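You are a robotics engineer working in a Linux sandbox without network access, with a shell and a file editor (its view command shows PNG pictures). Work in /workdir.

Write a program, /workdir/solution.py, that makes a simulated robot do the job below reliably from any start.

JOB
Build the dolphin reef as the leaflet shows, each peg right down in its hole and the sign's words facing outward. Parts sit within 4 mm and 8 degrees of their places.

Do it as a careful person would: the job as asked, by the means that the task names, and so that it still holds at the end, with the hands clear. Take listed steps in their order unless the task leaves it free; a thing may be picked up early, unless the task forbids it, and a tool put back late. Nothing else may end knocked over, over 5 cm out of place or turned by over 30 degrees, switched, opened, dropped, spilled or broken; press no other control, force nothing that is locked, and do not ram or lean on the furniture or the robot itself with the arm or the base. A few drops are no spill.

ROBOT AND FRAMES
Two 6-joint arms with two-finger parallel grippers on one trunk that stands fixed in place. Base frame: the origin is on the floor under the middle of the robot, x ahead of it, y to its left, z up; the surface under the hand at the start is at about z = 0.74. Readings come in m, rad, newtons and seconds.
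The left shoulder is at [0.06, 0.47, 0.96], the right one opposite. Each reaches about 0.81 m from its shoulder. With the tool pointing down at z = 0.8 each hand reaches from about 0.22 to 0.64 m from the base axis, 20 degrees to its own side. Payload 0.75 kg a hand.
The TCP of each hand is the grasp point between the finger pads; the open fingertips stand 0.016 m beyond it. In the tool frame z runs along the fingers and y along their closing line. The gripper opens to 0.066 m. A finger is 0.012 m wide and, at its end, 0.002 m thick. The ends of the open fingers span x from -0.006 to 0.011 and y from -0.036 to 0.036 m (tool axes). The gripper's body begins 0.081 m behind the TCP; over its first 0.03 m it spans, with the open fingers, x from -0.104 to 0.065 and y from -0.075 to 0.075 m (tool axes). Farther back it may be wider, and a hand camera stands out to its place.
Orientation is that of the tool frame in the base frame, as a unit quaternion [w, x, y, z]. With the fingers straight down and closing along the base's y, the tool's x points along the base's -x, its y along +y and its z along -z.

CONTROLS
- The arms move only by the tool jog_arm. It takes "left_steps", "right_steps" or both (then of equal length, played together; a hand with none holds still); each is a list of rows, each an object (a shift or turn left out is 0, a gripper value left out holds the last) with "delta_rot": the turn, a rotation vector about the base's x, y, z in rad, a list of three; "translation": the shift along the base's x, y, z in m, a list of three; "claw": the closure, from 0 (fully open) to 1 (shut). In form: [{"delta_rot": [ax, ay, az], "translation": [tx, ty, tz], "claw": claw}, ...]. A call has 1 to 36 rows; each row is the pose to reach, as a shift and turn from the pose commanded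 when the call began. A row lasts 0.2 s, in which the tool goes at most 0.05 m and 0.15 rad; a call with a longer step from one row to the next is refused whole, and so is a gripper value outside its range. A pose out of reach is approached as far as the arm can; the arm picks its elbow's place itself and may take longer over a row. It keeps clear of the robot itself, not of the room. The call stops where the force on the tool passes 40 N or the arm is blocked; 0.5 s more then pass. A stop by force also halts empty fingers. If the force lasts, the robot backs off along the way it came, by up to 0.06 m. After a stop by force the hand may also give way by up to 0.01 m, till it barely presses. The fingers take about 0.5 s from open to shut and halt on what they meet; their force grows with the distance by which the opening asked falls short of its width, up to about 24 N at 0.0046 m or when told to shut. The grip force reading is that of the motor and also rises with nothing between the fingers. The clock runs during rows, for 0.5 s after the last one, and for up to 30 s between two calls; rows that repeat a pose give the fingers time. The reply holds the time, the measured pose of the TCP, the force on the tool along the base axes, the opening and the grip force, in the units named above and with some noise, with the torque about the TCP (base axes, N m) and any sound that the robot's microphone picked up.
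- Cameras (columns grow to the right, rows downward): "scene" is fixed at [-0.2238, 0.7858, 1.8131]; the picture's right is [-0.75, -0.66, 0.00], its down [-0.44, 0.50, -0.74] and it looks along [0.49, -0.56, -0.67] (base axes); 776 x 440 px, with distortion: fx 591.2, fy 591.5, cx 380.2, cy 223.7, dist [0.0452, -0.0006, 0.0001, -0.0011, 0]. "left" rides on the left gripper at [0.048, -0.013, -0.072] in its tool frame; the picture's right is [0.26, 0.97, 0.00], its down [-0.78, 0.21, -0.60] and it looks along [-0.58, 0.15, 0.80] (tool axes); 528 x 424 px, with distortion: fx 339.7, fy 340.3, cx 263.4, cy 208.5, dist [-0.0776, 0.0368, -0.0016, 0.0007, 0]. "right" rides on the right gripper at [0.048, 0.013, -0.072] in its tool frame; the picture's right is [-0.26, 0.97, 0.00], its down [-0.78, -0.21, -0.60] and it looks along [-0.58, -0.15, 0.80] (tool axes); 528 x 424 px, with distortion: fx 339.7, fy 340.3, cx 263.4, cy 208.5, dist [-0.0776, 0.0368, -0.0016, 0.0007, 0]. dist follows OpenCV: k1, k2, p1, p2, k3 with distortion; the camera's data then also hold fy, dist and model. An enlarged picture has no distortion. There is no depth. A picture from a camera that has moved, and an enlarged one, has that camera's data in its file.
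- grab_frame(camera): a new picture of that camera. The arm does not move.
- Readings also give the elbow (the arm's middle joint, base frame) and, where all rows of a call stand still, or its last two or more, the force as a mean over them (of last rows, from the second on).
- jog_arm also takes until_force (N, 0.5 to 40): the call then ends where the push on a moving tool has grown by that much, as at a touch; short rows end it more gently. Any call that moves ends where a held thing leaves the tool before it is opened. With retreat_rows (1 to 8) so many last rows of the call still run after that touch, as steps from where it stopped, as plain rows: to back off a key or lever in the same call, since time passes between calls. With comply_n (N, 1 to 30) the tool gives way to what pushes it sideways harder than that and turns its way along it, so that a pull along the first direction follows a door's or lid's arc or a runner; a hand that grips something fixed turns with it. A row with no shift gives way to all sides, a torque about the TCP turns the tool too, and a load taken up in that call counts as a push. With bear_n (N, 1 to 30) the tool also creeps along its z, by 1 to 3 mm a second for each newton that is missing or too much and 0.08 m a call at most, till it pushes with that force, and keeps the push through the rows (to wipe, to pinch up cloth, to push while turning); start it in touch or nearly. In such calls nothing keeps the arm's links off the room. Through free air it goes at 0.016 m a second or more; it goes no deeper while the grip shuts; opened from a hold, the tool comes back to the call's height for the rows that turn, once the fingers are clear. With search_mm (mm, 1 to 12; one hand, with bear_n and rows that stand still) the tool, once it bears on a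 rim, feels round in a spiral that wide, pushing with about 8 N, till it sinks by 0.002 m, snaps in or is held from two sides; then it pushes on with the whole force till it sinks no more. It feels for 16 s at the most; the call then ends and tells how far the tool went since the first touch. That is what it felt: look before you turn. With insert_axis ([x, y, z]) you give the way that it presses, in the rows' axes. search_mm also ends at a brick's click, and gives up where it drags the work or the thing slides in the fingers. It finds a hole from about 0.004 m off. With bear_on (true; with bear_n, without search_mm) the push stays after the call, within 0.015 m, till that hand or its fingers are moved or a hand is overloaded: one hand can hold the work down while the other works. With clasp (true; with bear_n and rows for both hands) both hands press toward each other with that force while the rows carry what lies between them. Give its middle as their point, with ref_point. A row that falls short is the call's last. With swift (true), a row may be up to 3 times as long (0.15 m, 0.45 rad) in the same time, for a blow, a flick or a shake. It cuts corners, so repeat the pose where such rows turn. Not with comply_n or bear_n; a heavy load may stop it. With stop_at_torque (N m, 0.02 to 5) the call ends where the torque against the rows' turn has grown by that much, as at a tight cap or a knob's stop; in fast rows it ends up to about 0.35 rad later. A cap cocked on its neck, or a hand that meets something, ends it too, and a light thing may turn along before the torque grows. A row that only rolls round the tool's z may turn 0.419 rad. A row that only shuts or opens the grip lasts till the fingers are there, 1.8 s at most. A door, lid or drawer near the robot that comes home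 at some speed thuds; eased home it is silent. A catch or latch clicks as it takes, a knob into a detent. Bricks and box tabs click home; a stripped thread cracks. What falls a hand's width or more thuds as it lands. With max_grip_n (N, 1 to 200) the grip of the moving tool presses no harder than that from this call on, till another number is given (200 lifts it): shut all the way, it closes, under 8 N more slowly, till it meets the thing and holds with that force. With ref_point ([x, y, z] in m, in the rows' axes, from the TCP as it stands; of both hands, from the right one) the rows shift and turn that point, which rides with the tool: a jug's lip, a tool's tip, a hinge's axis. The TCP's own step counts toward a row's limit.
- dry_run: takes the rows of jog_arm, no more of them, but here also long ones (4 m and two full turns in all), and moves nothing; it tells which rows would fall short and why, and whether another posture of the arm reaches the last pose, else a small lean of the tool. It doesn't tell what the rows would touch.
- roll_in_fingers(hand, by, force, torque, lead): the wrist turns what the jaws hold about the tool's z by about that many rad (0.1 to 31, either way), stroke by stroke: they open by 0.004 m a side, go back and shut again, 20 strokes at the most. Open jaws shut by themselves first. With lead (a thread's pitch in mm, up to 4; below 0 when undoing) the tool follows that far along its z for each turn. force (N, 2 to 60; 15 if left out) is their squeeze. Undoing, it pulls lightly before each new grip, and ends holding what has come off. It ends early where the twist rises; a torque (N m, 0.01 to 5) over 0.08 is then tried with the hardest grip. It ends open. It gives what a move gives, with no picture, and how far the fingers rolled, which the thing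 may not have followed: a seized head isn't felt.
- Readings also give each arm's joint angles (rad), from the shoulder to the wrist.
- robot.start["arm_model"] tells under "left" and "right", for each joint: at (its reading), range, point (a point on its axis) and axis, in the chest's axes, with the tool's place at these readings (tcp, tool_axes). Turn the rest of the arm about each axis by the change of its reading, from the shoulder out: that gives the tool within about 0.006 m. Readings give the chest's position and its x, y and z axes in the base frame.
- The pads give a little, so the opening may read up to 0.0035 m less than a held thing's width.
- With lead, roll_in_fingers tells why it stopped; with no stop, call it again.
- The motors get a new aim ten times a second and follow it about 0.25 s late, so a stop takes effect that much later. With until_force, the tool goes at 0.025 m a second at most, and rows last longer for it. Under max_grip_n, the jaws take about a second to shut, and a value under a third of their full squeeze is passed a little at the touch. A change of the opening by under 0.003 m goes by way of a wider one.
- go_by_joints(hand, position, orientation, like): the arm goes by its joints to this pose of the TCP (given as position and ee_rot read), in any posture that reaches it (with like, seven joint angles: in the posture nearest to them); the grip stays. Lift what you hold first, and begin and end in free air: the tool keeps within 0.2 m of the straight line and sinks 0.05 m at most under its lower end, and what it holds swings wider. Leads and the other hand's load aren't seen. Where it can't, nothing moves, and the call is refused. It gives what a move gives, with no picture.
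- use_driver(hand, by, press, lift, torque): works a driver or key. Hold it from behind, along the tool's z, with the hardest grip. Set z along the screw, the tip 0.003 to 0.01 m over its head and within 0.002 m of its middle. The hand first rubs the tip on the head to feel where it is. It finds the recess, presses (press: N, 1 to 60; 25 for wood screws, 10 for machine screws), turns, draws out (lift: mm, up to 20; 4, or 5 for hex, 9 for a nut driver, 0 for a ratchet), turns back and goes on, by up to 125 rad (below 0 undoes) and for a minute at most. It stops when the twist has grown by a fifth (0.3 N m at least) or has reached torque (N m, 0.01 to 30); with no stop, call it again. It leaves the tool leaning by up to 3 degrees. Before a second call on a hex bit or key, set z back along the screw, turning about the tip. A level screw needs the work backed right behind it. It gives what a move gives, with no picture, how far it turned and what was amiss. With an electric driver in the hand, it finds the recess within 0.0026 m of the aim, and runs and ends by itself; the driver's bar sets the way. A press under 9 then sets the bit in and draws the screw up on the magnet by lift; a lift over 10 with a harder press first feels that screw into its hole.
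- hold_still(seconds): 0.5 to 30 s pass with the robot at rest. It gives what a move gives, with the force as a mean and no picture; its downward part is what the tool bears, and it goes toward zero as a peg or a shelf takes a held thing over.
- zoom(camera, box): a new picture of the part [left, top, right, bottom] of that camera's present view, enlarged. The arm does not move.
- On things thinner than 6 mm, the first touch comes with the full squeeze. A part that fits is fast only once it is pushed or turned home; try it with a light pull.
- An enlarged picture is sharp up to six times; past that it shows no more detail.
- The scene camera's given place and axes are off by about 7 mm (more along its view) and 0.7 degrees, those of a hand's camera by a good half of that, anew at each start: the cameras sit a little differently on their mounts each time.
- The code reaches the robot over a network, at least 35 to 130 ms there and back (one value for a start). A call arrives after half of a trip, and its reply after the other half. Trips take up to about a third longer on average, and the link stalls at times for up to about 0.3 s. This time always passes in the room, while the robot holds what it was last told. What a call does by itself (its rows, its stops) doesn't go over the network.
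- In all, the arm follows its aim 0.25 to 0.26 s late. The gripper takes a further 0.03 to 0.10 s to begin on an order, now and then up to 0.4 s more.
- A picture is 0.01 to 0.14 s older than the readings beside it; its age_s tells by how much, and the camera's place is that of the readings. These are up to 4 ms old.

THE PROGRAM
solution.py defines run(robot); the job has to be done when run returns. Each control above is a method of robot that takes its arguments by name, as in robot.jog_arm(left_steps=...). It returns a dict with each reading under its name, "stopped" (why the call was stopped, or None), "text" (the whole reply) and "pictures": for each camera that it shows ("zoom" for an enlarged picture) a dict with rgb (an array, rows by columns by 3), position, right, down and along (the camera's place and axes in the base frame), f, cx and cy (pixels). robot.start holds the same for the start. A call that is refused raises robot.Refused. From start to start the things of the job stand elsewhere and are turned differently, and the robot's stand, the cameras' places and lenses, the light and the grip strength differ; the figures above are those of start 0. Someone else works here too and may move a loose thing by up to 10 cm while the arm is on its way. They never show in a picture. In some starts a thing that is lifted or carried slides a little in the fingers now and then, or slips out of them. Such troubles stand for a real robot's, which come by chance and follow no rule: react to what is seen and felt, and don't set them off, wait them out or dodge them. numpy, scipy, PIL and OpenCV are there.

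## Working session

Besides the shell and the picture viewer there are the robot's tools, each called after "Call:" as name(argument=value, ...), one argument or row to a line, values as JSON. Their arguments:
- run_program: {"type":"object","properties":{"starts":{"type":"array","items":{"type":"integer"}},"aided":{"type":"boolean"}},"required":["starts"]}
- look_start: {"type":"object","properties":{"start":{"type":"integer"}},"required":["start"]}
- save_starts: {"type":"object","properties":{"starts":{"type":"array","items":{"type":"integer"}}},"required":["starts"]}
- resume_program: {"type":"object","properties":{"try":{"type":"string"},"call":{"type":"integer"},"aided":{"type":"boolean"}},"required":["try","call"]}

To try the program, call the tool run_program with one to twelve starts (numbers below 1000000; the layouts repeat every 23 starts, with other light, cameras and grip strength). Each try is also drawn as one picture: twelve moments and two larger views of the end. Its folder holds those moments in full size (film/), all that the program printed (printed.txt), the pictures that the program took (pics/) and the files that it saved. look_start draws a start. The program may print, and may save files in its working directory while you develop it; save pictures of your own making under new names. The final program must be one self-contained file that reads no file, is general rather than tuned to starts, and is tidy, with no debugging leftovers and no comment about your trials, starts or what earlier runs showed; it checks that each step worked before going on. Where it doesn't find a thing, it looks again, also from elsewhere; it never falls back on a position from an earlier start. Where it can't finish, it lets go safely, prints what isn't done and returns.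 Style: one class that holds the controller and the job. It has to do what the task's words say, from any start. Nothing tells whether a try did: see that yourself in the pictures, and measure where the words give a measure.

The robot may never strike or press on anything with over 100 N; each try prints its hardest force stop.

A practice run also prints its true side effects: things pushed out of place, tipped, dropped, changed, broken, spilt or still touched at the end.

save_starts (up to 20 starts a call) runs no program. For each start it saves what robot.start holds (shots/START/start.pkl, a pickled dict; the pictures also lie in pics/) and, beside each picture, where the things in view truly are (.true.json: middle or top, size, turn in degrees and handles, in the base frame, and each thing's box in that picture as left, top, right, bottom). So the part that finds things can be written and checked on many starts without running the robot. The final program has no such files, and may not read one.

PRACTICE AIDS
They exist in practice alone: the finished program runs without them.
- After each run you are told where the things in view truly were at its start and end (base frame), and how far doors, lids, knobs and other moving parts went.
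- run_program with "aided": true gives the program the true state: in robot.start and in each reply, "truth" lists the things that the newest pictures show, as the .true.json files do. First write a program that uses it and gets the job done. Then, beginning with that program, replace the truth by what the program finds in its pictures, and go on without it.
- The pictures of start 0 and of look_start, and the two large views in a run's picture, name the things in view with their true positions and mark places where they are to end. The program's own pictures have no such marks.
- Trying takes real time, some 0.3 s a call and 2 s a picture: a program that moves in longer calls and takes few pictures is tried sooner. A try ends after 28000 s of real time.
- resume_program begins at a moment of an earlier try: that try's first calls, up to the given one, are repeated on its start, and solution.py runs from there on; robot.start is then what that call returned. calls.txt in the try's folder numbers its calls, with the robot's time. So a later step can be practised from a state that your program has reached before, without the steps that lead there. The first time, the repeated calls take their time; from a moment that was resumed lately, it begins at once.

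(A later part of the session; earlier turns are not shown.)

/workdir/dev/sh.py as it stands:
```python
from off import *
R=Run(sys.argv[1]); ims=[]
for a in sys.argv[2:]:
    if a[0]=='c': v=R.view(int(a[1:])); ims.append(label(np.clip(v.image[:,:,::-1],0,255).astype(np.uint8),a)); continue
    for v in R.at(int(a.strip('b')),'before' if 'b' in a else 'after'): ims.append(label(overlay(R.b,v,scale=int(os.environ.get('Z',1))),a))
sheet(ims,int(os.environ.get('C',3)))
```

```bash
cd /workdir && sed -n 1,45p src/i_job.py; cat dev/harness.py; ls runs/021_start176/film
```

```text
    # ------------------------------------------------------------ handling

    def home_in(self, hand, goal, stride=0.008):
        """Glides to a pose, and again while the readings show the tool off it."""
        for _ in range(3):
            self.glide(hand, goal, stride)
            if norm((self.place(hand) - goal)[:3, 3]) < 1.8 * MM:
                break

    def confirm(self, hand, part, expected):
        """Fits a part to the hand's own picture, and makes sure that it is still where it was expected."""
        view = self.watch(hand, part)
        self.fit([view], [part])
        moved = norm(apply(self.place(part), self.corners[part]) - apply(expected, self.corners[part])).max()
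        if self.agreement(view, part, whole=False) < POOR_FIT or moved > 0.025:
            if not self.parent[part]:
                self.forget(part)
            raise Trouble(f"the {part} is not where it was expected")

    def grasp(self, hand, part, grip):
        """Closes in on a part under the eye of the hand's camera, and shuts the fingers on it."""
        expected, self.grip[hand] = self.place(part), grip
        self.set_opening(hand, grip.opening)
        self.travel(hand, self.joints_for(hand, expected @ grip.pose @ shift(0, 0, -STANDOFF)))
        self.confirm(hand, part, expected)
        self.glide(hand, self.place(part) @ grip.pose @ shift(0, 0, -0.045), relax=False)
        self.home_in(hand, self.place(part) @ grip.pose)
        self.confirm(hand, part, expected)
        if norm((self.place(part) @ grip.pose - self.place(hand))[:3, 3]) > 2.2 * MM:
            self.home_in(hand, self.place(part) @ grip.pose)
        self.set_opening(hand, 0)
        if abs(self.opening[hand] + MM - grip.width) > 3 * MM + 0.1 * grip.width:
            raise Trouble(f"the {hand} hand has no good hold of the {part}")
        tips = shift(*FINGERTIP)
        miss = to_twist(inv(self.place(part) @ grip.pose @ tips) @ self.place(hand) @ tips) * (1, 0, 1, 0, 1, 0)
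        self.put(part, hand, tips @ inv(grip.hold @ tips @ from_twist(miss)), 0.2, 0.3)

    def let_go(self, hand):
        """Opens the fingers and draws the hand back along them, as far as there is room."""
        self.set_opening(hand, max(self.grip[hand].opening, self.opening[hand]))
        way = self.place(hand) @ shift(0, 0, -np.linspace(0, STANDOFF, 14))
        q = self.joints_for(hand, way)
        steps = np.cumprod(joint_room(q) > -0.06).sum()
        if steps > 1:


import pickle,time,copy,os,traceback
np.set_printoptions(precision=1,suppress=True,linewidth=200)
TN={'green seaweed':'seaweed','pegged turtle':'turtle','title sign':'sign','large leaping dolphin':'large dolphin','medium leaping dolphin':'medium dolphin','small leaping dolphin':'small dolphin','reef base':'base'}
def tname(t): return ('coral board' if t['centre'][1]>0 else 'dolphin board') if t['name']=='drying board' else TN.get(t['name'],t['name'])
def tw(T): x=to_twist(T); return np.r_[x[:3]/MM,x[3:]/DEG]
class Tap:
    def __init__(s,robot):
        s.robot=robot; s.start=robot.start; s.Refused=robot.Refused; s.log=[]; s.truth={}; s.note('start',{},robot.start)
    def note(s,name,kw,r):
        o={k:v for k,v in r.items() if k!='pictures'}; o['pictures']={c:{k:v for k,v in p.items() if k!='rgb'} for c,p in r.get('pictures',{}).items()}
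        s.log.append((name,kw,o))
        if 'left_position' in r: s.last=r
        for t in r.get('truth',[]): s.truth[tname(t)]=t
    def __getattr__(s,name):
        def f(**kw):
            r=getattr(s.robot,name)(**kw); s.note(name,kw,r); return r
        return f
def overlay(b,view,names=None,scale=1):
    im=cv2.resize(np.clip(view.image[:,:,::-1],0,255).astype(np.uint8),None,fx=scale,fy=scale,interpolation=cv2.INTER_CUBIC)
    for t in b.traces([view],names or b.things()+list(FINGERS),3/scale):
        u=np.round((t.pixels+.5)*scale-.5).astype(int); im[u[:,1],u[:,0]]=(0,0,255) if t.name=='seaweed' else (0,255,0)
    return im
KEEP=('local','parent','bends','cov','joints','opening','aim','grip')
class Dev(ReefBuilder):
    def __init__(s,robot):
        s.t0=time.time(); s.out=open('dev.txt','w'); s.snaps=[]; s.brief=[]; super().__init__(Tap(robot))
    def say(s,*a,loud=False):
        t='[%d %.0fs] '%(len(s.robot.log)-1,s.robot.last['time_s'])+' '.join('%.2f'%x if isinstance(x,(float,np.floating)) else str(x) for x in a); s.out.write(t+'\n'); s.out.flush()
        if loud: print(t)
    def state(s): return copy.deepcopy({k:getattr(s,k) for k in KEEP})
    def look(s,*a,**k):
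        v=super().look(*a,**k); v.call=len(s.robot.log)-1; return v
    def fit(s,views,names,*a,**k):
        st=s.state(); cam=views[0].camera; T0={n:s.relative(n,cam)[0] for n in names}; t=time.process_time(); q=super().fit(views,names,*a,**k)
        s.snaps.append(dict(calls=[v.call for v in views],names=list(names),before=st,after={k:v for k,v in s.state().items() if k!='cov'},q=q))
        if q and 'finger' not in names[0]: s.say('  fit#%d'%(len(s.snaps)-1),cam[0],names[0] if len(names)==1 else 'all',q,tw(inv(T0[names[-1]])@s.relative(names[-1],cam)[0]))
        return q
    def agreement(s,view,name,**k):
        a=super().agreement(view,name,**k); s.ag.append((a,name))
        if k: s.say('  agree',name,a)
        return a
    ag=[]
    def identify(s,view,names,spot,*a):
        st=s.state(); t=time.process_time(); s.ag=[]; ok=super().identify(view,names,spot,*a)
        s.snaps.append(dict(calls=[view.call],names=list(names),spot=spot,before=st,after={k:v for k,v in s.state().items() if k!='cov'},q=sorted(s.ag)[::-1]))
        s.say('  identify#%d'%(len(s.snaps)-1),spot*100,ok,*['%s %.2f'%x[::-1] for x in sorted(s.ag)[::-1][:4]] or [names[0]],'%.1fs'%(time.process_time()-t)); return ok
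    def pe(s,part): e=s.peg_error(part); return np.r_[e[:3]/MM,e[3:]/DEG]
    def read(s,r):
        super().read(r)
        if getattr(s,'lining',None): s.say('    line',s.robot.log[-1][0][:4],s.pe(s.lining[1]),'lag',1000*(solve_arm(s.lining[0],s.aim[s.lining[0]])-s.joints[s.lining[0]]-friction_lead(s.lining[0],s.joints[s.lining[0]],0)))
    def line_up(s,hand,part,*a):
        s.say('   line_up',s.pe(part)); s.lining=hand,part; s.pecks+=1
        try: return super().line_up(hand,part,*a)
        finally: s.lining=None
    pecks=0
    def move_peg(s,hand,part,h,*a,**k): super().move_peg(hand,part,h,*a,**k); s.say('   move_peg',h*1000,s.pe(part),s.robot.last[hand+'_force'])
    def watch_peg(s,hand,part,*a): super().watch_peg(hand,part,*a); s.say('   watch_peg',s.pe(part),'hold',s.inhand(hand))
    def inhand(s,hand): return tw(inv(s.grip[hand].hold@shift(*FINGERTIP))@inv(s.local[s.held(hand)])@shift(*FINGERTIP))
    def check_hold(s,hand,*a,**k): r=super().check_hold(hand,*a,**k); s.say('  hold',s.inhand(hand),s.opening[hand]*1000); return r
    def grasp(s,hand,part,g):
        s.say(' grasp',hand,part,'at',apply(g.pose,FINGERTIP)*1000,'z',g.pose[:3,2],'y',g.pose[:3,1],'open',g.opening*1000); s.hands+=hand[0]
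        try: super().grasp(hand,part,g)
        finally: s.say('  closed',s.opening[hand]*1000,'of',g.width*1000,s.inhand(hand) if s.held(hand) else '')
    hands=''
    def plan_pick(s,part):
        t=time.process_time(); r=super().plan_pick(part); s.say(' plan_pick',r[0],r[1],'%.1fs'%(time.process_time()-t)); s.cost=r[0]; return r
    def travel(s,hand,goal):
        t=time.process_time(); super().travel(hand,goal); s.say('  travel',hand,np.round(goal*10),'gap %.0f'%(1000*s.clearance(hand,s.joints[hand][None])[0]),'%.1fs'%(time.process_time()-t))
    def install(s,part,*a):
        s.say('INSTALL',part); s.pecks=0; s.hands=''; s.cost=0; t=s.robot.last['time_s']
        try: super().install(part,*a); s.say(' SEATED',s.pe(part))
        finally: s.brief.append('%s %.0f %s p%d %.0fs'%(''.join(w[:3] for w in part.split()),s.cost,s.hands,s.pecks,s.robot.last['time_s']-t))
    def prepare(s): super().prepare(); s.say('PREPARED',s.errors() if s.robot.truth else '')
    def forget(s,n): s.say(' forget',n,'by',traceback.extract_stack()[-2].name); super().forget(n)
    def recover(s,*a): s.say('RECOVER',*a); super().recover(*a)
    def lay_down(s,*a): s.say(' LAY',*a); super().lay_down(*a)
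    def inspect(s,*a): s.say(' inspect',*a); super().inspect(*a)
    def check_reef(s):
        s.say('CHECK'); super().check_reef()
        for p in LEAFLET: s.say('  ',p,s.pe(p))
    def attempt(s,step,*a):
        def f(*a):
            try: step(*a)
            except Exception as e: s.say('FAILED',step.__name__,repr(e),[x.name for x in traceback.extract_tb(e.__traceback__)]); print('[%d]'%(len(s.robot.log)-1),end=' '); raise
        return super().attempt(f,*a)
    def errors(s):
        o=[]
        for n in SHAPES:
            t=s.robot.truth.get(n)
            if n not in s.local: o.append(n+' MISSING'); continue
            if t is None: o.append(n+' no truth'); continue
            T=s.place(n); e=(s.middle(n)-t['centre'])*1000; dy=(np.arctan2(T[1,0],T[0,0])/DEG-t['yaw']+(90 if n in PLANTS else 180))%(180 if n in PLANTS else 360)-(90 if n in PLANTS else 180); dt=np.arccos(min(T[2,2],1))/DEG-t['tilt']
            if norm(e)>6 or abs(dy)>5 or abs(dt)>5: o.append('%s %s yaw %.0f tilt %.0f/%.0f'%(n,e,dy,dt,t['tilt']))
        return '; '.join(o)
    def from_truth(s):
        T=s.robot.truth
        for n in SHAPES:
            if n in T and T[n]['tilt']==0 and n not in s.local:
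                P=pose(rz(T[n]['yaw']*DEG),T[n]['centre'])@shift(*-s.solids[n].centre); P[2,3]={'base':.782,'coral board':.76,'dolphin board':.76}.get(n,.76+DRYING[n][1][2]*MM if n in DRYING else .753)
                s.put(n,None,P,(1,1,0.05),(0.02,0.02,0.7))
        for p,(n,at) in DRYING.items():
            if n not in s.local and p in s.local: s.put(n,None,s.place(p)@shift(*-np.array(at)*MM),(1.5,1.5,0.05),(0.02,0.02,0.7))
    def close(s):
        pickle.dump(s.robot.log,open('log.pkl','wb')); pickle.dump(s.snaps,open('snaps.pkl','wb')); print(' | '.join(s.brief)); print('real %.0f s, cpu %.0f s'%(time.time()-s.t0,time.process_time()))
def run(robot):
    b=Dev(robot)
    try: main(b)
    finally: b.close()
00_0s.png
01_55s.png
02_119s.png
03_218s.png
04_345s.png
05_541s.png
06_788s.png
07_972s.png
08_1206s.png
09_1572s.png
10_1941s.png
11_2293s.png
```

```bash
cd /workdir && Z=1 C=3 ./py dev/sh.py 021_start176 407 410 412b 414 416 427 && sed -n 530,542p runs/021_start176/calls.txt | cut -c1-260
```

```text
530 877.9 s zoom
531 879.3 s jog_arm
532 880.5 s jog_arm
533 881.8 s jog_arm
534 883.2 s jog_arm
535 885.8 s jog_arm
536 885.9 s zoom
537 890.8 s jog_arm
538 892.9 s hold_still
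539 893.7 s go_by_joints
540 894.5 s go_by_joints
541 899.3 s jog_arm
542 900.9 s jog_arm
```

View /workdir/tmp/m.png

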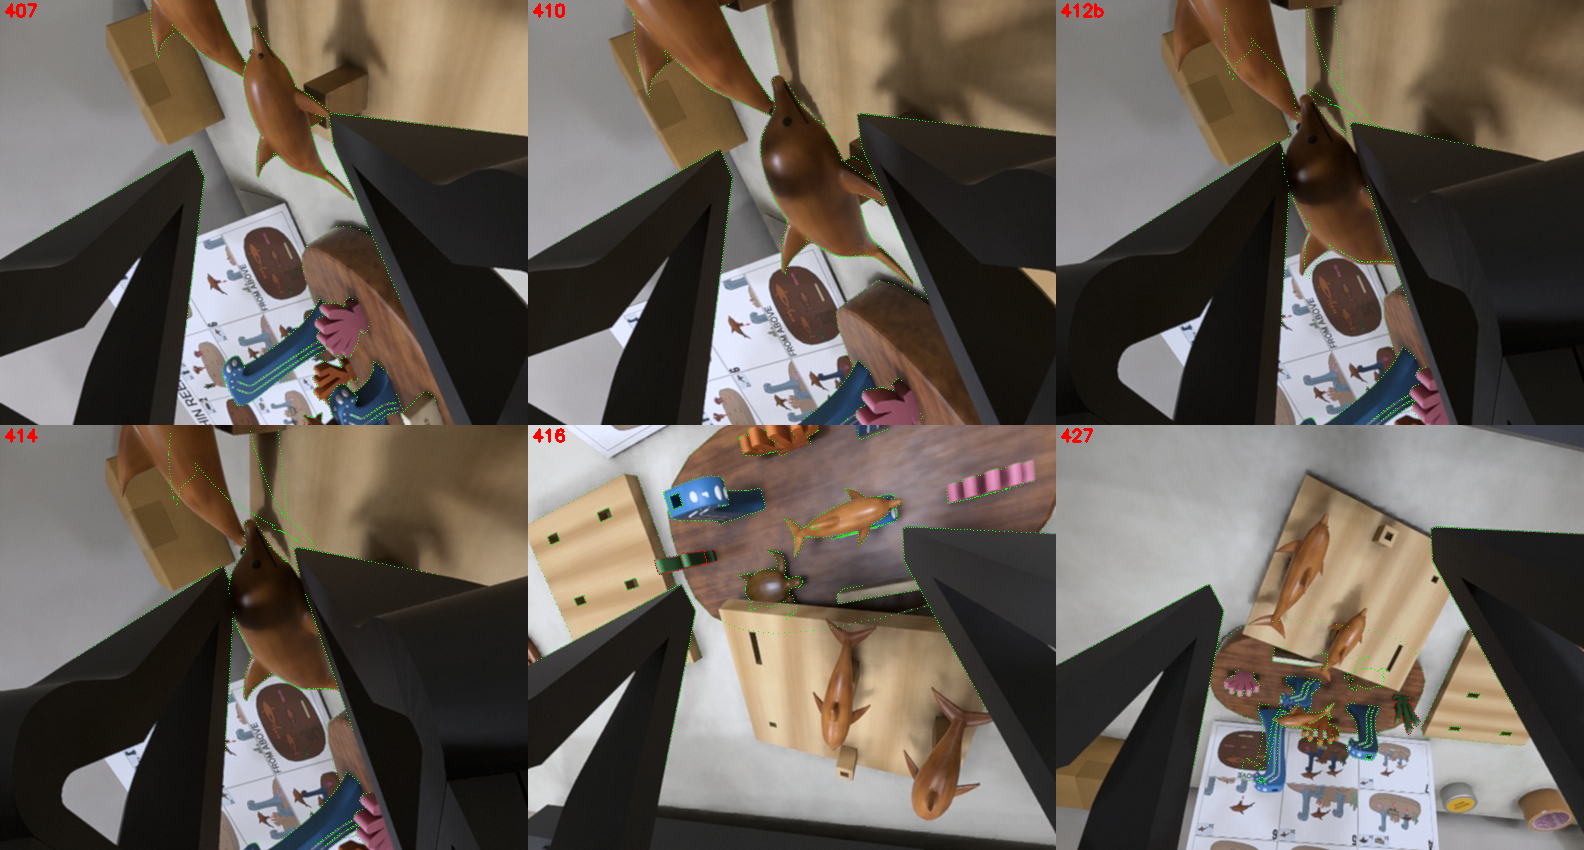

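```bash
cd /workdir && cat src/e_belief.py src/f_motion.py dev/off.py
```

```text
class Trouble(Exception):
    """A step did not work out."""


class ReefBuilder:
    """Builds the dolphin reef.

    One Kalman filter holds where the cameras, hands and things truly are. Each of them is a node with a pose in
    its parent's frame; pictures correct the nodes by matching the outlines of their shapes to edges.
    """

    def __init__(self, robot):
        self.robot = robot
        self.solids = {name: make_solid(*shape) for name, shape in SHAPES.items()}
        self.fields = {name: distance_field(solid) for name, solid in self.solids.items()}
        self.corners = {part: spread_points(self.solids[part].verts, 40) for part in LEAFLET}
        self.grips = {part: make_grips(part, self.fields[part]) for part in LEAFLET}
        self.rests = {part: rest_turns(self.solids[part], self.fields[part]) for part in LEAFLET}
        self.solids.update({name: make_solid(*finger_shape(side)) for name, (_, side) in FINGERS.items()})
        self.zones = {name: make_solid([(points, "")]) for name, points in KEEP_OUT.items()}
        self.whites = {camera: table_white(picture["rgb"]) for camera, picture in robot.start["pictures"].items()}
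        self.local, self.parent, self.cov = {}, {}, np.zeros((STATES, STATES))
        self.bends = {hand: np.zeros(12) for hand in HANDS}
        self.joints, self.opening, self.aim, self.grip = {}, {}, {}, {}
        self.riders = {part: hole_of(DRYING, part) for part in DRYING}
        self.tried_grips = {part: [] for part in LEAFLET}
        self.bench, self.last_seen, self.unfound, self.done = None, None, set(), []
        self.random = np.random.default_rng(0)
        self.put("scene", None, camera_pose(robot.start["pictures"]["scene"]), (7, 7, 12), 0.7)
        for hand in HANDS:
            self.aim[hand] = read_pose(robot.start, hand)
            self.put(f"{hand} arm", None, shift(*SHOULDERS[hand]), 1.2, 0.12)
            self.put(hand, f"{hand} arm", np.eye(4), 0.6, 0.2)
            mount = inv(self.aim[hand]) @ camera_pose(robot.start["pictures"][hand])
            self.put(f"{hand} camera", hand, mount, (2.5, 2.5, 4.5), 0.3)
            offsets, sags = (12, 14, 14, 45, 35, 50), (0, 2, 4, 10, 8, 0)
            self.cov[BEND_SLOTS[hand], BEND_SLOTS[hand]] = np.diag(np.square(np.r_[offsets, sags] / 1000))
        self.read(robot.start)

    # ------------------------------------------------------------ where things are

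    def put(self, name, parent, local, mm, degrees):
        """Sets a node anew, with that much doubt."""
        self.local[name], self.parent[name] = local, parent
        self.cov[SLOTS[name]] = self.cov[:, SLOTS[name]] = 0
        self.loosen(name, mm, degrees)

    def loosen(self, name, mm, degrees, axes=np.eye(4)):
        """Adds doubt to a node, along and about the axes of a frame given in the node's own."""
        spread = adjoint(axes) * np.r_[np.ones(3) * mm * MM, np.ones(3) * degrees * DEG]
        self.cov[SLOTS[name], SLOTS[name]] += spread @ spread.T

    def place(self, name):
        """The node's pose in the robot's base frame."""
        if name is None:
            return np.eye(4)
        if name in HANDS:
            return self.true_pose(name, self.joints[name])
        return self.place(self.parent[name]) @ self.local[name]

    def sensitivity(self, name):
        """How the filter's states move the node, as a twist in its own frame."""
        if name is None:
            return np.zeros((6, STATES))
        J = self.sensitivity(self.parent[name])
        if name in HANDS:
            J = adjoint(inv(self.place(name)) @ self.place(self.parent[name])) @ J
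            twists = joint_twists(name, self.joints[name] + self.bending(name, self.joints[name]))
            J[:, BEND_SLOTS[name]] = np.hstack([twists, twists * joint_loads(name, self.joints[name])])
        else:
            J = adjoint(inv(self.local[name])) @ J
        J[:, SLOTS[name]] += np.eye(6)
        return J

    def relative(self, name, frame):
        """The node's pose in another's frame, and how the states move it there."""
        T = inv(self.place(frame)) @ self.place(name)
        return T, self.sensitivity(name) - adjoint(inv(T)) @ self.sensitivity(frame)

    def attach(self, name, parent):
        """From now on the node moves with this parent."""
        change = np.eye(STATES)
        self.local[name], change[SLOTS[name]] = self.relative(name, parent)
        self.parent[name], self.cov = parent, change @ self.cov @ change.T

    def belief(self):
        return dict(self.local), dict(self.parent), dict(self.bends), self.cov.copy()

    def believe(self, belief, change=None):
        """Returns to a belief, with its states changed by so much."""
        self.local, self.parent, self.bends, self.cov = (part.copy() for part in belief)
        if change is not None:
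            self.local = {name: T @ from_twist(change[SLOTS[name]]) for name, T in self.local.items()}
            self.bends = {hand: bends + change[BEND_SLOTS[hand]] for hand, bends in self.bends.items()}

    def bending(self, hand, q):
        """How far the joints truly are from their readings."""
        return self.bends[hand][:6] + self.bends[hand][6:] * joint_loads(hand, q)

    def true_pose(self, hand, q):
        footing = self.local[f"{hand} arm"] @ shift(*-SHOULDERS[hand])
        return footing @ tool_pose(hand, q + self.bending(hand, q)) @ self.local[hand]

    def joints_for(self, hand, T):
        """The joint readings at which the tool truly has this pose."""
        footing = self.local[f"{hand} arm"] @ shift(*-SHOULDERS[hand])
        q = solve_arm(hand, inv(footing) @ T @ inv(self.local[hand]))
        return q - self.bending(hand, q - self.bends[hand][:6])

    def read(self, reply):
        """Takes in a reply's readings; what was learnt about a hand's momentary error fades as it moves."""
        for hand in HANDS:
            q = read_joints(reply, hand)
            keep, slot = np.exp(-norm(q - self.joints.get(hand, q)) / 1.5), SLOTS[hand]
            self.local[hand] = from_twist(keep * to_twist(self.local[hand]))
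            self.cov[slot] *= keep
            self.cov[:, slot] *= keep
            self.loosen(hand, *np.sqrt(1 - keep ** 2) * np.array([0.6, 0.2]))
            self.joints[hand], self.opening[hand] = q, max(reply[f"{hand}_opening"], 0)
        for finger, (hand, side) in FINGERS.items():
            self.put(finger, hand, shift(0, side * self.opening[hand] / 2, 0), (0, 0.2, 0), 0)

    def things(self):
        return [name for name in SHAPES if name in self.local]

    def held(self, hand):
        return next((part for part in LEAFLET if self.parent.get(part) == hand), None)

    def middle(self, name):
        return apply(self.place(name), self.solids[name].centre)

    def loose_parts(self):
        return [part for part in LEAFLET if part in self.local and not self.parent[part]]

    def zone_places(self):
        """The poses of the room that is kept out of, as far as they are known; the leaflet is behind all parts."""
        bench = self.local.get("base") if self.bench is None else self.bench
        if bench is None:
            return {"stand": np.eye(4)}
        leaflets, planes = bench @ shift(0, np.arange(0, 80, 4) * MM, 0), self.zones["leaflet"].planes[0]
        points = np.vstack([UP] + [apply(self.local[part], self.corners[part]) for part in self.loose_parts()])
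        clear = (apply(inv(leaflets), points) @ planes[:, :3].T + planes[:, 3]).max(-1).min(-1) > -2 * MM
        return dict.fromkeys(self.zones, bench) | {"leaflet": leaflets[clear.argmax()], "stand": np.eye(4)}

    def balls(self, hand, q=None, opening=None):
        """Balls that cover a hand and its arm, as they are or at other joint readings."""
        q = self.joints[hand] if q is None else q
        front = gripper_balls(hand, self.true_pose(hand, q), self.opening[hand] if opening is None else opening)
        rear = arm_balls(hand, q)
        return np.concatenate([front[0], rear[0]], -2), np.concatenate([front[1], rear[1]])

    # ------------------------------------------------------------ seeing

    def look(self, camera, at=None, size=None):
        """A picture about so high around a point, or the camera's whole view."""
        lens = self.robot.start["pictures"][camera]
        node = camera if camera == "scene" else f"{camera} camera"
        whole = np.array(lens["rgb"].shape[1::-1])
        middle = half = whole / 2
        if at is not None:
            seen = apply(inv(self.place(node)), at)
            scale = lens["f"] / max(seen[2], 0.02)
            half = half * np.clip(scale * size / whole[1], 1 / 6, 1)
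            middle = np.clip((lens["cx"], lens["cy"]) + scale * seen[:2], half, whole - half)
        reply = self.robot.zoom(camera=camera, box=np.r_[middle - half, middle + half].round().astype(int).tolist())
        if camera in HANDS:
            self.loosen(camera, 0.15, 0.07)
        return make_view(node, reply["pictures"]["zoom"], self.whites[camera])

    def screens(self, camera):
        """All that can hide something from a camera: solids with their poses, and the arms' balls."""
        solids = {name: (self.solids[name], self.place(name)) for name in self.things() + list(FINGERS)}
        solids.update({name: (self.zones[name], T) for name, T in self.zone_places().items() if name in OPAQUE})
        centres, radii = map(np.concatenate, zip(*(self.balls(h) for h in HANDS if camera != f"{h} camera")))
        return solids, centres[radii > 13 * MM], radii[radii > 13 * MM]

    def trace(self, view, name, screens, spacing=5):
        """The points of a node's outline that the view should show, or None."""
        solid, camera = self.solids[name], self.place(view.camera)
        T = inv(camera) @ screens[0][name][1]
        centre = apply(T, solid.centre)
        depth = max(centre[2], 0.06)
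        if centre[2] < -solid.radius or name not in FINGERS and np.any(
                np.abs(project(view, centre) - view.size / 2) > view.size / 2 + 1.5 * view.f * solid.radius / depth):
            return None
        pitch = max(spacing * depth / view.f, 0.8 * MM) * (2 if name in FIXTURES else 1)
        points, normals, edges = outline(solid, inv(T)[:3, 3], pitch)
        pixels, directions, gradients = pixel_gradients(view, T, points, normals)
        shown = np.all((pixels > 4) & (pixels < view.size - 5), 1) & (apply(T, points)[:, 2] > 0.03)
        shown[shown] = in_sight(screens, camera[:3, 3], apply(camera @ T, points[shown]), name)
        if shown.sum() < 10:
            return None
        return SimpleNamespace(
            view=view, name=name, pose=T, lift=self.relative(name, view.camera)[1], share=shown.mean(),
            points=points[shown], normals=normals[shown], pixels=pixels[shown], directions=directions[shown],
            gradients=gradients[shown], paints=solid.paint[edges[shown]], pixel_size=depth / view.f)

    def traces(self, views, names, spacing=5):
        screens = {camera: self.screens(camera) for camera in {view.camera for view in views}}
        traces = (self.trace(view, name, screens[view.camera], spacing) for view in views for name in names)
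        return [trace for trace in traces if trace]

    def fit(self, views, names, least=POOR_FIT):
        """Matches the nodes' outlines to the views; gives how well they fit, and keeps a good enough fit."""
        traces = self.traces(views, names, 9)
        if not traces:
            return 0
        prior, results, lift = self.belief(), [], max(traces, key=lambda trace: len(trace.points)).lift
        changes, step = rough_matches([t for t in traces if t.view is traces[0].view], self.cov, self.random)
        spread = lift @ self.cov @ lift.T + 1e-8 * np.eye(6)
        for change in changes:
            quality, change = self.refine(views, names, prior, change, step)
            surprise = lift @ change @ np.linalg.solve(spread, lift @ change)
            results.append((quality - 0.002 * min(surprise, 60), quality, self.belief()))
            if quality > 0.65:
                break
        _, quality, belief = max(results, key=lambda result: result[0])
        self.believe(belief if quality >= least else prior)
        return quality

    def refine(self, views, names, prior, change, step):
        """An iterated Kalman update from edges, from coarse to fine."""
        for step in [s for s in (6, 4, 3, 2) if s <= step and (s == step or s % 2 == 0)] + [1] * (1 + (step > 1)):
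            self.believe(prior, change)
            traces = self.traces(views, names, 5 if step == 1 else 7)
            if not traces:
                return 0, change
            change, cov, sureness = edge_update(traces, self.cov, change, step)
        self.believe(prior, change)
        self.cov = cov
        return np.concatenate(sureness).mean(), change

    # ------------------------------------------------------------ moving

    def free_room(self, points, radii, ignore=()):
        """How far sets of balls stay from the table, the things and the room that is kept out of."""
        gaps = points[..., 2] - TABLE
        for name, T in self.zone_places().items():
            planes = self.zones[name].planes[0] @ inv(T)
            gaps = np.minimum(gaps, (points @ planes[:, :3].T + planes[:, 3]).max(-1))
        for name in self.things():
            if name not in ignore:
                solid, local = self.solids[name], apply(inv(self.place(name)), points)
                near = norm(local - np.clip(local, solid.verts.min(0), solid.verts.max(0))) < radii + 0.03
                gaps[near] = np.minimum(gaps[near], distances(self.fields[name], local[near]))
        return np.minimum((gaps - radii).min(-1), 0.03)

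    def clearance(self, hand, q, opening=None, ignore=(), alone=False):
        """How far an arm and its load stay from everything at joint readings q; alone leaves out the other arm."""
        part, (points, radii) = self.held(hand), self.balls(hand, q, opening)
        if part and part not in ignore:
            load = apply(self.true_pose(hand, q) @ self.local[part], self.corners[part])
            points, radii = np.concatenate([points, load], -2), np.r_[radii, np.full(load.shape[-2], MM)]
        gaps = self.free_room(points, radii, (part, *ignore))
        return gaps if alone else np.minimum(gaps, ball_gaps(points, radii, *self.balls(OTHER[hand])))

    def route(self, hand, goal):
        """Postures through which an arm gets to the goal with room to spare."""
        ends = np.array([self.joints[hand], goal])
        poses, tight = self.true_pose(hand, ends), self.clearance(hand, ends)
        if tight[1] < -3 * MM:
            raise Trouble(f"there is no room for the {hand} arm")
        detours = [shift(-back, 0, up) @ poses @ shift(0, 0, -out)
                   for back, up, out in ((0, 0.04, 0), (0, 0, 0.06), (0.03, 0.1, 0), (0.1, 0.16, 0))]
        posts = np.vstack([ends, REST[hand], *(self.joints_for(hand, T) for T in detours)])
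        for scatter in (0, 0.15, 0.35):
            pairs = posts[self.random.integers(len(posts), size=(2, 40 if scatter else 0))]
            posts = np.vstack([posts, pairs.mean(0) + scatter * self.random.normal(size=pairs[0].shape)])
            posts = np.vstack([ends, posts[2:][joint_room(posts[2:]) > 0]])
            posts = np.vstack([ends, posts[2:][self.clearance(hand, posts[2:]) > 8 * MM]])
            lengths = norm((posts[:, None] - posts) * (3, 3, 2, 1, 1, 0.5)) + 0.2
            checked = set()
            while len(checked) < 250:
                before = dijkstra(lengths, indices=1, return_predecessors=True)[1]
                if before[0] < 0:
                    break
                stops = [0]
                while stops[-1] != 1:
                    stops.append(before[stops[-1]])
                for a, b in set(zip(stops, stops[1:])) - checked:
                    checked.add((a, b))
                    path = np.linspace(posts[a], posts[b], int(lengths[a, b] * 14) + 3)
                    away = norm(tool_pose(hand, path)[:, None, :3, 3] - tool_pose(hand, ends)[:, :3, 3])
                    if np.any(self.clearance(hand, path) < np.minimum(0.018, (tight + 0.12 * away).min(1) - 3 * MM)):
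                        lengths[a, b] = lengths[b, a] = 0
                        break
                else:
                    return posts[stops[1:]]
        raise Trouble(f"the {hand} arm has no free way")

    def send(self, hand, aims, opening=None):
        """Commands the tool through poses, one a row."""
        aims = list(aims)
        while aims:
            start, rows = self.aim[hand], []
            while aims and len(rows) < 36 and (not rows or norm(np.array(rows[-1]["delta_rot"])) < 1.5):
                self.aim[hand] = T = aims.pop(0)
                rows.append({"translation": (T - start)[:3, 3].tolist(),
                             "delta_rot": rotvec(T[:3, :3] @ start[:3, :3].T).tolist()})
                if opening is not None:
                    rows[-1]["claw"] = float(np.clip(1 - opening / WIDE_OPEN, 0, 1))
            reply = self.robot.jog_arm(**{f"{hand}_steps": rows})
            self.read(reply)
            if reply["stopped"]:
                self.aim[hand] = read_pose(reply, hand)
                raise Trouble(f"the {hand} arm was stopped: {reply['stopped']}")

    def follow(self, hand, path, relax=True):
        """Leads the joints through a path of readings, ahead of their friction; relaxed, they do not creep on."""
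        path = np.vstack([self.joints[hand], path])
        if np.any(joint_room(path[1:]) < min(joint_room(path[0]), 0) - 0.06):
            raise Trouble(f"the {hand} arm cannot reach that far")
        stages = list(zip(path[1:], np.clip(np.diff(path, axis=0) * min(len(path) - 1, 4) / 0.0015, -1, 1)))
        aims = [self.aim[hand]]
        for q, way in stages + relax * [stages[-1], (path[-1], 0)]:
            aims += pose_steps(aims[-1], tool_pose(hand, q + friction_lead(hand, q, way)), 0.048, 0.14)
        self.send(hand, aims[1:])

    def travel(self, hand, goal):
        """Takes an arm through free air to a posture; the other makes way unless it holds something."""
        path, other = [self.joints[hand]], OTHER[hand]
        if joint_room(goal) < -0.06:
            raise Trouble(f"the {hand} arm cannot reach that far")
        if goal is not REST[hand] and not self.held(other):
            if ball_gaps(*self.balls(hand, np.linspace(path[0], goal, 12)[3:]), *self.balls(other)).min() < 0.08:
                self.travel(other, REST[other])
        for post in self.route(hand, goal):
            poses = tool_pose(hand, np.linspace(path[-1], post, 9))
            strides = np.array([to_twist(T) for T in inv(poses[:-1]) @ poses[1:]])
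            rows = int(8 * max(norm(strides[:, :3]).max() / 0.03, norm(strides[:, 3:]).max() / 0.095)) + 2
            path += list(path[-1] + (post - path[-1]) * ease(rows)[:, None])
        self.follow(hand, path[1:])

    def glide(self, hand, goal, stride=0.012, relax=True):
        """Moves the tool along a straight line to a true pose, slowing down at the end."""
        line = pose_steps(self.place(hand), goal, stride / 3, 0.02)
        self.follow(hand, self.joints_for(hand, np.array(line[-4::-3][::-1] + line[-2:])), relax)

    def set_opening(self, hand, opening):
        self.send(hand, [self.aim[hand]] * 3, opening)

    def take_up_command(self, hand):
        """Commands the arm's present pose outright, so that the next rows start from a known one."""
        T = tool_pose(hand, self.joints[hand] + friction_lead(hand, self.joints[hand], 0))
        quaternion = np.roll(Rotation.from_matrix(T[:3, :3]).as_quat(), 1)
        self.read(self.robot.go_by_joints(hand=hand, position=T[:3, 3].tolist(), orientation=quaternion.tolist(),
                                          like=np.insert(self.joints[hand], 2, 0).tolist()))
        self.aim[hand] = T
import sys,glob; sys.path.insert(0,'/workdir/dev')
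from data import load,pic
for f in sorted(glob.glob('/workdir/src/*.py')): pass
SRC=''.join(open(f).read() for f in sorted(glob.glob('/workdir/src/*.py')))+open('/workdir/dev/harness.py').read()
open('/workdir/tmp/all.py','w').write(SRC); exec(compile(SRC,'/workdir/tmp/all.py','exec'))
_df=distance_field
def distance_field(solid):
    import hashlib; f='/workdir/tmp/df_%s.pkl'%hashlib.md5(solid.verts.tobytes()).hexdigest()[:10]
    if not os.path.exists(f): pickle.dump(_df(solid),open(f,'wb'))
    return pickle.load(open(f,'rb'))
class Run:
    def __init__(s,name):
        s.dir=glob.glob('/workdir/runs/'+name)[-1]; s.L=load(s.dir); st=dict(s.L[0][2]); st['pictures']={c:pic(s.L,0,c) for c in st['pictures']}
        s.b=ReefBuilder(SimpleNamespace(start=st))
        if os.path.exists(s.dir+'/snaps.pkl'): s.snaps=pickle.load(open(s.dir+'/snaps.pkl','rb'))
    def view(s,i):
        c=s.L[i][1]['camera']; return make_view(c if c=='scene' else c+' camera',pic(s.L,i),s.b.whites[c])
    def at(s,k,when='after'):
        s.b.__dict__.update(copy.deepcopy(s.snaps[k]['before'])); s.b.__dict__.update(copy.deepcopy(s.snaps[k][when])); return [s.view(i) for i in s.snaps[k]['calls']]
def sheet(ims,cols=3,out='/workdir/tmp/m.png',scale=1):
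    h=max(i.shape[0] for i in ims); w=max(i.shape[1] for i in ims); cols=min(cols,len(ims)); S=np.zeros((-(-len(ims)//cols)*h,cols*w,3),np.uint8)
    for k,i in enumerate(ims): S[k//cols*h:][:i.shape[0],k%cols*w:k%cols*w+i.shape[1]]=i
    cv2.imwrite(out,cv2.resize(S,None,fx=scale,fy=scale,interpolation=cv2.INTER_AREA))
def label(im,t): cv2.putText(im,t,(4,16),0,0.55,(0,0,255),2); return im
def plot(curves,W=1200,H=260,title='',dots=True):
    im=np.full((H,W,3),255,np.uint8); X=np.concatenate([np.asarray(c[0],float) for c in curves]); Y=np.concatenate([np.asarray(c[1],float) for c in curves])
    x0,x1,y0,y1=np.nanmin(X),np.nanmax(X),np.nanmin(Y),np.nanmax(Y); f=lambda x,y:(int(40+(x-x0)/(x1-x0+1e-9)*(W-50)),int(H-18-(y-y0)/(y1-y0+1e-9)*(H-28)))
    def ticks(a,b,n): s=10**np.floor(np.log10((b-a+1e-9)/n)); s*=next(m for m in (1,2,5,10) if (b-a)/(s*m)<=n); return np.arange(np.ceil(a/s),b/s+1e-9)*s
    for y in ticks(y0,y1,8): cv2.line(im,f(x0,y),f(x1,y),(220,220,220)); cv2.putText(im,'%g'%y,(0,f(0,y)[1]+4),0,0.38,(0,0,0))
    for x in ticks(x0,x1,W//60): cv2.line(im,f(x,y0),f(x,y1),(220,220,220)); cv2.putText(im,'%g'%x,(f(x,0)[0]-8,H-3),0,0.38,(0,0,0))
    for (x,y,*o),c in zip(curves,[(255,0,0),(0,150,0),(0,0,255),(0,0,0),(200,0,200),(0,170,220)]*9):
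        P=[f(a,b) for a,b in zip(x,y) if np.isfinite(a+b)]
        if not o: cv2.polylines(im,[np.array(P)],False,c)
        for p in P: cv2.circle(im,p,1+bool(o),c,-1)
    cv2.putText(im,title,(50,14),0,0.5,(0,0,0)); return im
```

```bash
cd /workdir && cat src/g_plan.py; grep -n "def grips" -A70 src/d_arms.py | head -140
```

```text
    # ------------------------------------------------------------ planning

    def seat(self, part):
        """The pose in which a part is right down in its hole; a plant may stand either way round."""
        on, local = hole_of(LEAFLET, part)
        T = self.place(on) @ local
        backwards = part in PLANTS and part in self.local and self.place(part)[:3, 0] @ T[:3, 0] < 0
        return T @ pose(rz(np.pi * backwards))

    def grip_costs(self, hand, part, T, grips):
        """How awkward each grip is for taking or leaving the part at a pose; infinite where it cannot be done."""
        tools = T @ grips.pose
        q = self.joints_for(hand, np.array([tools, shift(0, 0, 0.035) @ tools, tools @ shift(0, 0, -0.02),
                                            tools @ shift(0, 0, -STANDOFF)]))
        costs = np.where((np.abs(q - q[0]).max((0, 2)) < 0.9) & (grips.opening > 0), posture_cost(q).max(0), np.inf)
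        able = np.isfinite(costs)
        if able.any():
            gaps = self.clearance(hand, q[:, able], grips.opening[able], (part,), alone=True).min(0)
            costs[able] += tightness(gaps, 0 if self.held(hand) else 2 * MM)
        return costs

    def meeting_costs(self, hand, part, meetings, grips):
        """How awkward each grip is with the part at each of some poses in the air."""
        tools = meetings[:, None] @ grips.pose
        q = self.joints_for(hand, tools)
        costs = posture_cost(q)
        able = costs < 3
        behind, (centres, radii, _) = self.joints_for(hand, tools[able] @ shift(0, 0, -STANDOFF)), hand_balls(hand)
        gaps = self.free_room(apply(tools[able], centres[-17::2]), radii[-17::2], (part,))
        smooth = np.abs(behind - q[able]).max(1) < 0.7
        costs[able] = np.maximum(costs[able], posture_cost(behind)) + tightness(gaps * smooth, 0.02)
        return np.where(able, costs, np.inf)

    def plan_onward(self, hand, part, grips, handovers):
        """For each grip, the best way to the part's hole: its cost, where to carry the part, and the next grip."""
        seats = self.seat(part) @ pose(rz(np.pi * np.arange(1 + (part in PLANTS))))
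        costs = np.array([self.grip_costs(hand, part, T, grips) for T in seats]) + grips.cost + grips.pose[:, 2, 0]
        plans = [(column.min(), seats[column.argmin()], None) for column in costs.T]
        if not handovers:
            return plans
        later = np.array([plan[0] for plan in self.plan_onward(OTHER[hand], part, self.grips[part], handovers - 1)])
        ranked = np.argsort(later)[:np.isfinite(later).sum()]
        if not len(ranked):
            return plans
        tried = np.r_[ranked[:90], self.random.permutation(ranked[90:])[:90]]
        takes, later = self.grips[part][tried], later[tried] + HANDOVER_COST
        heights = self.random.uniform(0.9, 1.06, 250)
        meetings = shift(0.33, 0, heights) @ pose(Rotation.random(len(heights), self.random).as_matrix())
        meetings = meetings @ shift(*-self.solids[part].centre)
        giving = self.meeting_costs(hand, part, meetings, grips) + 6 * (heights[:, None] - 0.9) + 0.2 * grips.cost
        taking = self.meeting_costs(OTHER[hand], part, meetings, takes) + later
        takers = swept_balls(OTHER[hand], takes)
        for k in np.flatnonzero(costs.min(0) > later.min()):
            gaps = ball_gaps(*takers, *swept_balls(hand, grips[k]))
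            totals = giving[:, k, None] + taking + tightness(gaps, 4 * MM)
            meeting, take = np.unravel_index(totals.argmin(), totals.shape)
            if totals.min() < plans[k][0]:
                plans[k] = totals.min(), meetings[meeting], takes[take]
        return plans

    def pick_variants(self, part):
        """A part's grips as they are and, if it is loose, askew, each with the cost of its turning in the fingers."""
        grips, T, slews = self.grips[part], self.place(part), []
        if not self.parent[part]:
            slews += [side * angle * T[2, :3] for side in (-1, 1) for angle in (0.2, 0.4, 0.6, 0.8)]
            slews += [angle * UP for angle in (-0.4, -0.2, 0.2, 0.4) if T[2, 2] < 0.98]
        variants, costs = [grips], [np.zeros(len(grips))]
        for slew in slews:
            variants.append(askew(grips, self.fields[part], slew))
            gaps = self.free_room(apply(T @ variants[-1].pose @ inv(grips.pose), self.corners[part]), 0, (part,))
            costs.append(8 * norm(slew) + 25 * norm(slew) ** 3 + np.clip(-gaps / (2 * MM), 0, None))
        return variants, np.array(costs)

    def plan_pick(self, part):
        """The best way to take a part from where it is, unlike those tried before: its cost, the hand and the grip."""
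        grips, (variants, turning), best = self.grips[part], self.pick_variants(part), (np.inf, None, None)
        blame = sum(2 * np.exp(-np.square(grips.pose - tried).sum((1, 2))) for tried in self.tried_grips[part])
        picks = {hand: np.array([self.grip_costs(hand, part, self.place(part), variant) for variant in variants])
                 + turning + blame for hand in HANDS}
        for handovers, (hand, costs) in itertools.product(range(5), picks.items()):
            able = np.flatnonzero(costs.min(0) + handovers * (HANDOVER_COST + 2) < best[0])
            if len(able):
                totals = costs[:, able] + [plan[0] for plan in self.plan_onward(hand, part, grips[able], handovers)]
                slew, k = np.unravel_index(totals.argmin(), totals.shape)
                if totals.min() < best[0]:
                    best = totals.min(), hand, variants[slew][able[k]]
        return best

    def blocker(self, part):
        """A waiting part nearby without which this one could be taken, or None."""
        belief = self.belief()
        for other in self.things():
            if other not in (part, *self.done, *FIXTURES) and norm(self.middle(other) - self.middle(part)) < 0.2:
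                del self.local[other]
                hand = self.plan_pick(part)[1]
                self.believe(belief)
                if hand:
                    return other
        return None

    def plan_nudge(self, hand, part):
        """A push that leaves a loose part easier to take: the tool's way in the part's frame, and its pose after."""
        T, middle, radius = self.place(part), self.middle(part), self.solids[part].radius
        middle[2] = apply(T, self.corners[part])[:, 2].min() + 9 * MM
        heading, lever, lead, bearing, lean, roll = self.random.uniform(-1, 1, (6, 3000))

        # Level lines through the part: where the fingertips meet it, and whether squarely enough not to slide off.
        tracks = pose(rz(np.pi * heading), middle) @ shift(0, radius * lever, 0)
        lines, ways = apply(tracks, np.outer(np.arange(-radius - 0.01, radius, 2 * MM), (1, 0, 0))), tracks[:, :3, 0]
        gaps = distances(self.fields[part], apply(inv(T), lines))
        touches = lines[np.arange(len(lines)), (gaps < 5 * MM).argmax(1)]
        square = distances(self.fields[part], apply(inv(T), touches - 10 * MM * ways)) > 12 * MM

        reach = middle - SHOULDERS[hand]
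        R = rz(np.arctan2(reach[1], reach[0]) + 0.6 * bearing) @ ry(2.5 + 0.45 * lean) @ rz(1.6 * roll)
        starts, ends = touches - (0.04 + 0.02 * lead[:, None]) * ways, touches + NUDGE * ways
        tools = pose(R, np.array([starts, starts, touches, ends, ends])) @ shift(*-FINGERTIP)
        tools[::4] = tools[::4] @ shift(0, 0, -STANDOFF)
        spins = np.cross(touches - middle, NUDGE * ways)[:, 2] / (norm(touches - middle) ** 2 + 0.4 * radius ** 2)
        after = pose(rz(spins), ends) @ shift(*-touches.T) @ T

        q, best = self.joints_for(hand, tools), (np.inf, None, None)
        for k in np.flatnonzero(square & (gaps.min(1) < 0) & np.isfinite(posture_cost(q).max(0))):
            if min(self.clearance(hand, q[:2, k], 0).min(), self.clearance(hand, q[2:, k], 0, (part,)).min()) > 2 * MM:
                corners, grips = apply(after[k], self.corners[part]), after[k] @ self.grips[part].pose
                wrists = apply(grips[grips[:, 2, 2] < -0.6], -HAND_LENGTH * UP[None])
                room = self.free_room(np.array([corners, corners + 0.03 * UP]), 0, (part,))
                cost = norm(wrists - SHOULDERS[hand]).min() - room @ (3, 1)
                if cost < best[0]:
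                    best = cost, inv(T) @ tools[:, k], after[k]
        if best[0] == np.inf:
            raise Trouble(f"no hand can get at the {part}")
        return best[1:]

    def plan_next(self, hand, part):
        """Where to carry a part as the hand now holds it, and the other hand's grip if that is to take it there."""
        best = (np.inf, None, None)
        for handovers in (0, 1, 1, 2, 3, 4):
            if handovers * (HANDOVER_COST + 2) < best[0]:
                best = min(best, *self.plan_onward(hand, part, self.present_grip(hand), handovers), key=lambda p: p[0])
        if best[0] == np.inf:
            raise Trouble(f"the {part} cannot get to its hole as it is held")
        return best[1:]

    def present_grip(self, hand):
        """The grip with which a hand holds its part, as a list of one."""
        grip, T = self.grip[hand], inv(self.local[self.held(hand)])
        return np.rec.array([(T, T, grip.width, grip.opening, grip.cost)], GRIP)

    def plan_laying(self, hand):
        """A free place on the table where the hand can leave its part at rest."""
        part, grip = self.held(hand), self.present_grip(hand)
        solid = self.solids[part]
        spots = np.array([(x, -SIDE[hand] * y, TABLE) for x in (0.3, 0.35, 0.4) for y in np.arange(-0.1, 0.4, 0.05)])
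        room = self.free_room(spots[:, None] + 0.1 * UP, np.array([0.06]), (part,))
        spots = spots[np.argsort(0.003 * self.random.normal(size=len(spots)) - room)[:8]]
        poses = [resting(solid, rz(self.random.uniform(0, 2 * np.pi)) @ R, spot)
                 for spot in spots for R in self.rests[part] for _ in range(10)]
        costs = [self.grip_costs(hand, part, T, grip)[0] + 30 * (apply(T, solid.centre)[2] - TABLE) for T in poses]
        if min(costs) == np.inf:
            raise Trouble(f"there is no place to lay the {part} down")
        return poses[np.argmin(costs)]

    def viewpoint(self, hand, points, skip=None, distance=0.2, dislike=lambda sight: 0):
        """A posture in which the hand's camera sees the points, or None; dislike rates the lines of sight."""
        grid = np.meshgrid(np.arange(0, 360, 15) * DEG, np.array([12, 22, 35, 50, 70]) * DEG,
                           distance * np.array([1, 1.4, 2]), np.arange(0, 360, 20) * DEG, indexing="ij")
        bearing, dip, far, roll = (values.reshape(-1, 18) for values in grid)
        R = rz(bearing) @ ry(np.pi / 2 + dip) @ rz(roll)
        eyes = points.mean(0) - far[..., None] * R[..., 2]
        q = self.joints_for(hand, pose(R @ rx(-0.33), eyes) @ inv(self.local[f"{hand} camera"]))
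        costs = 0.5 * posture_cost(q) + 0.1 * np.nan_to_num(norm(q - self.joints[hand])) + 4 * far + dislike(R[..., 2])
        screens, best = self.screens(f"{hand} camera"), (np.inf, None)
        for k in np.argsort(costs.min(1)):
            if costs[k].min() >= best[0]:
                break
            hidden = 1 - in_sight(screens, eyes[k, 0], points, skip).mean()
            able = costs[k] + 5 * hidden < best[0]
            if hidden < 0.6 and able.any():
                able[able] = self.clearance(hand, q[k, able]) > 0.025
                if able.any():
                    best = costs[k, able].min() + 5 * hidden, q[k, able][costs[k, able].argmin()]
        return best[1]
```

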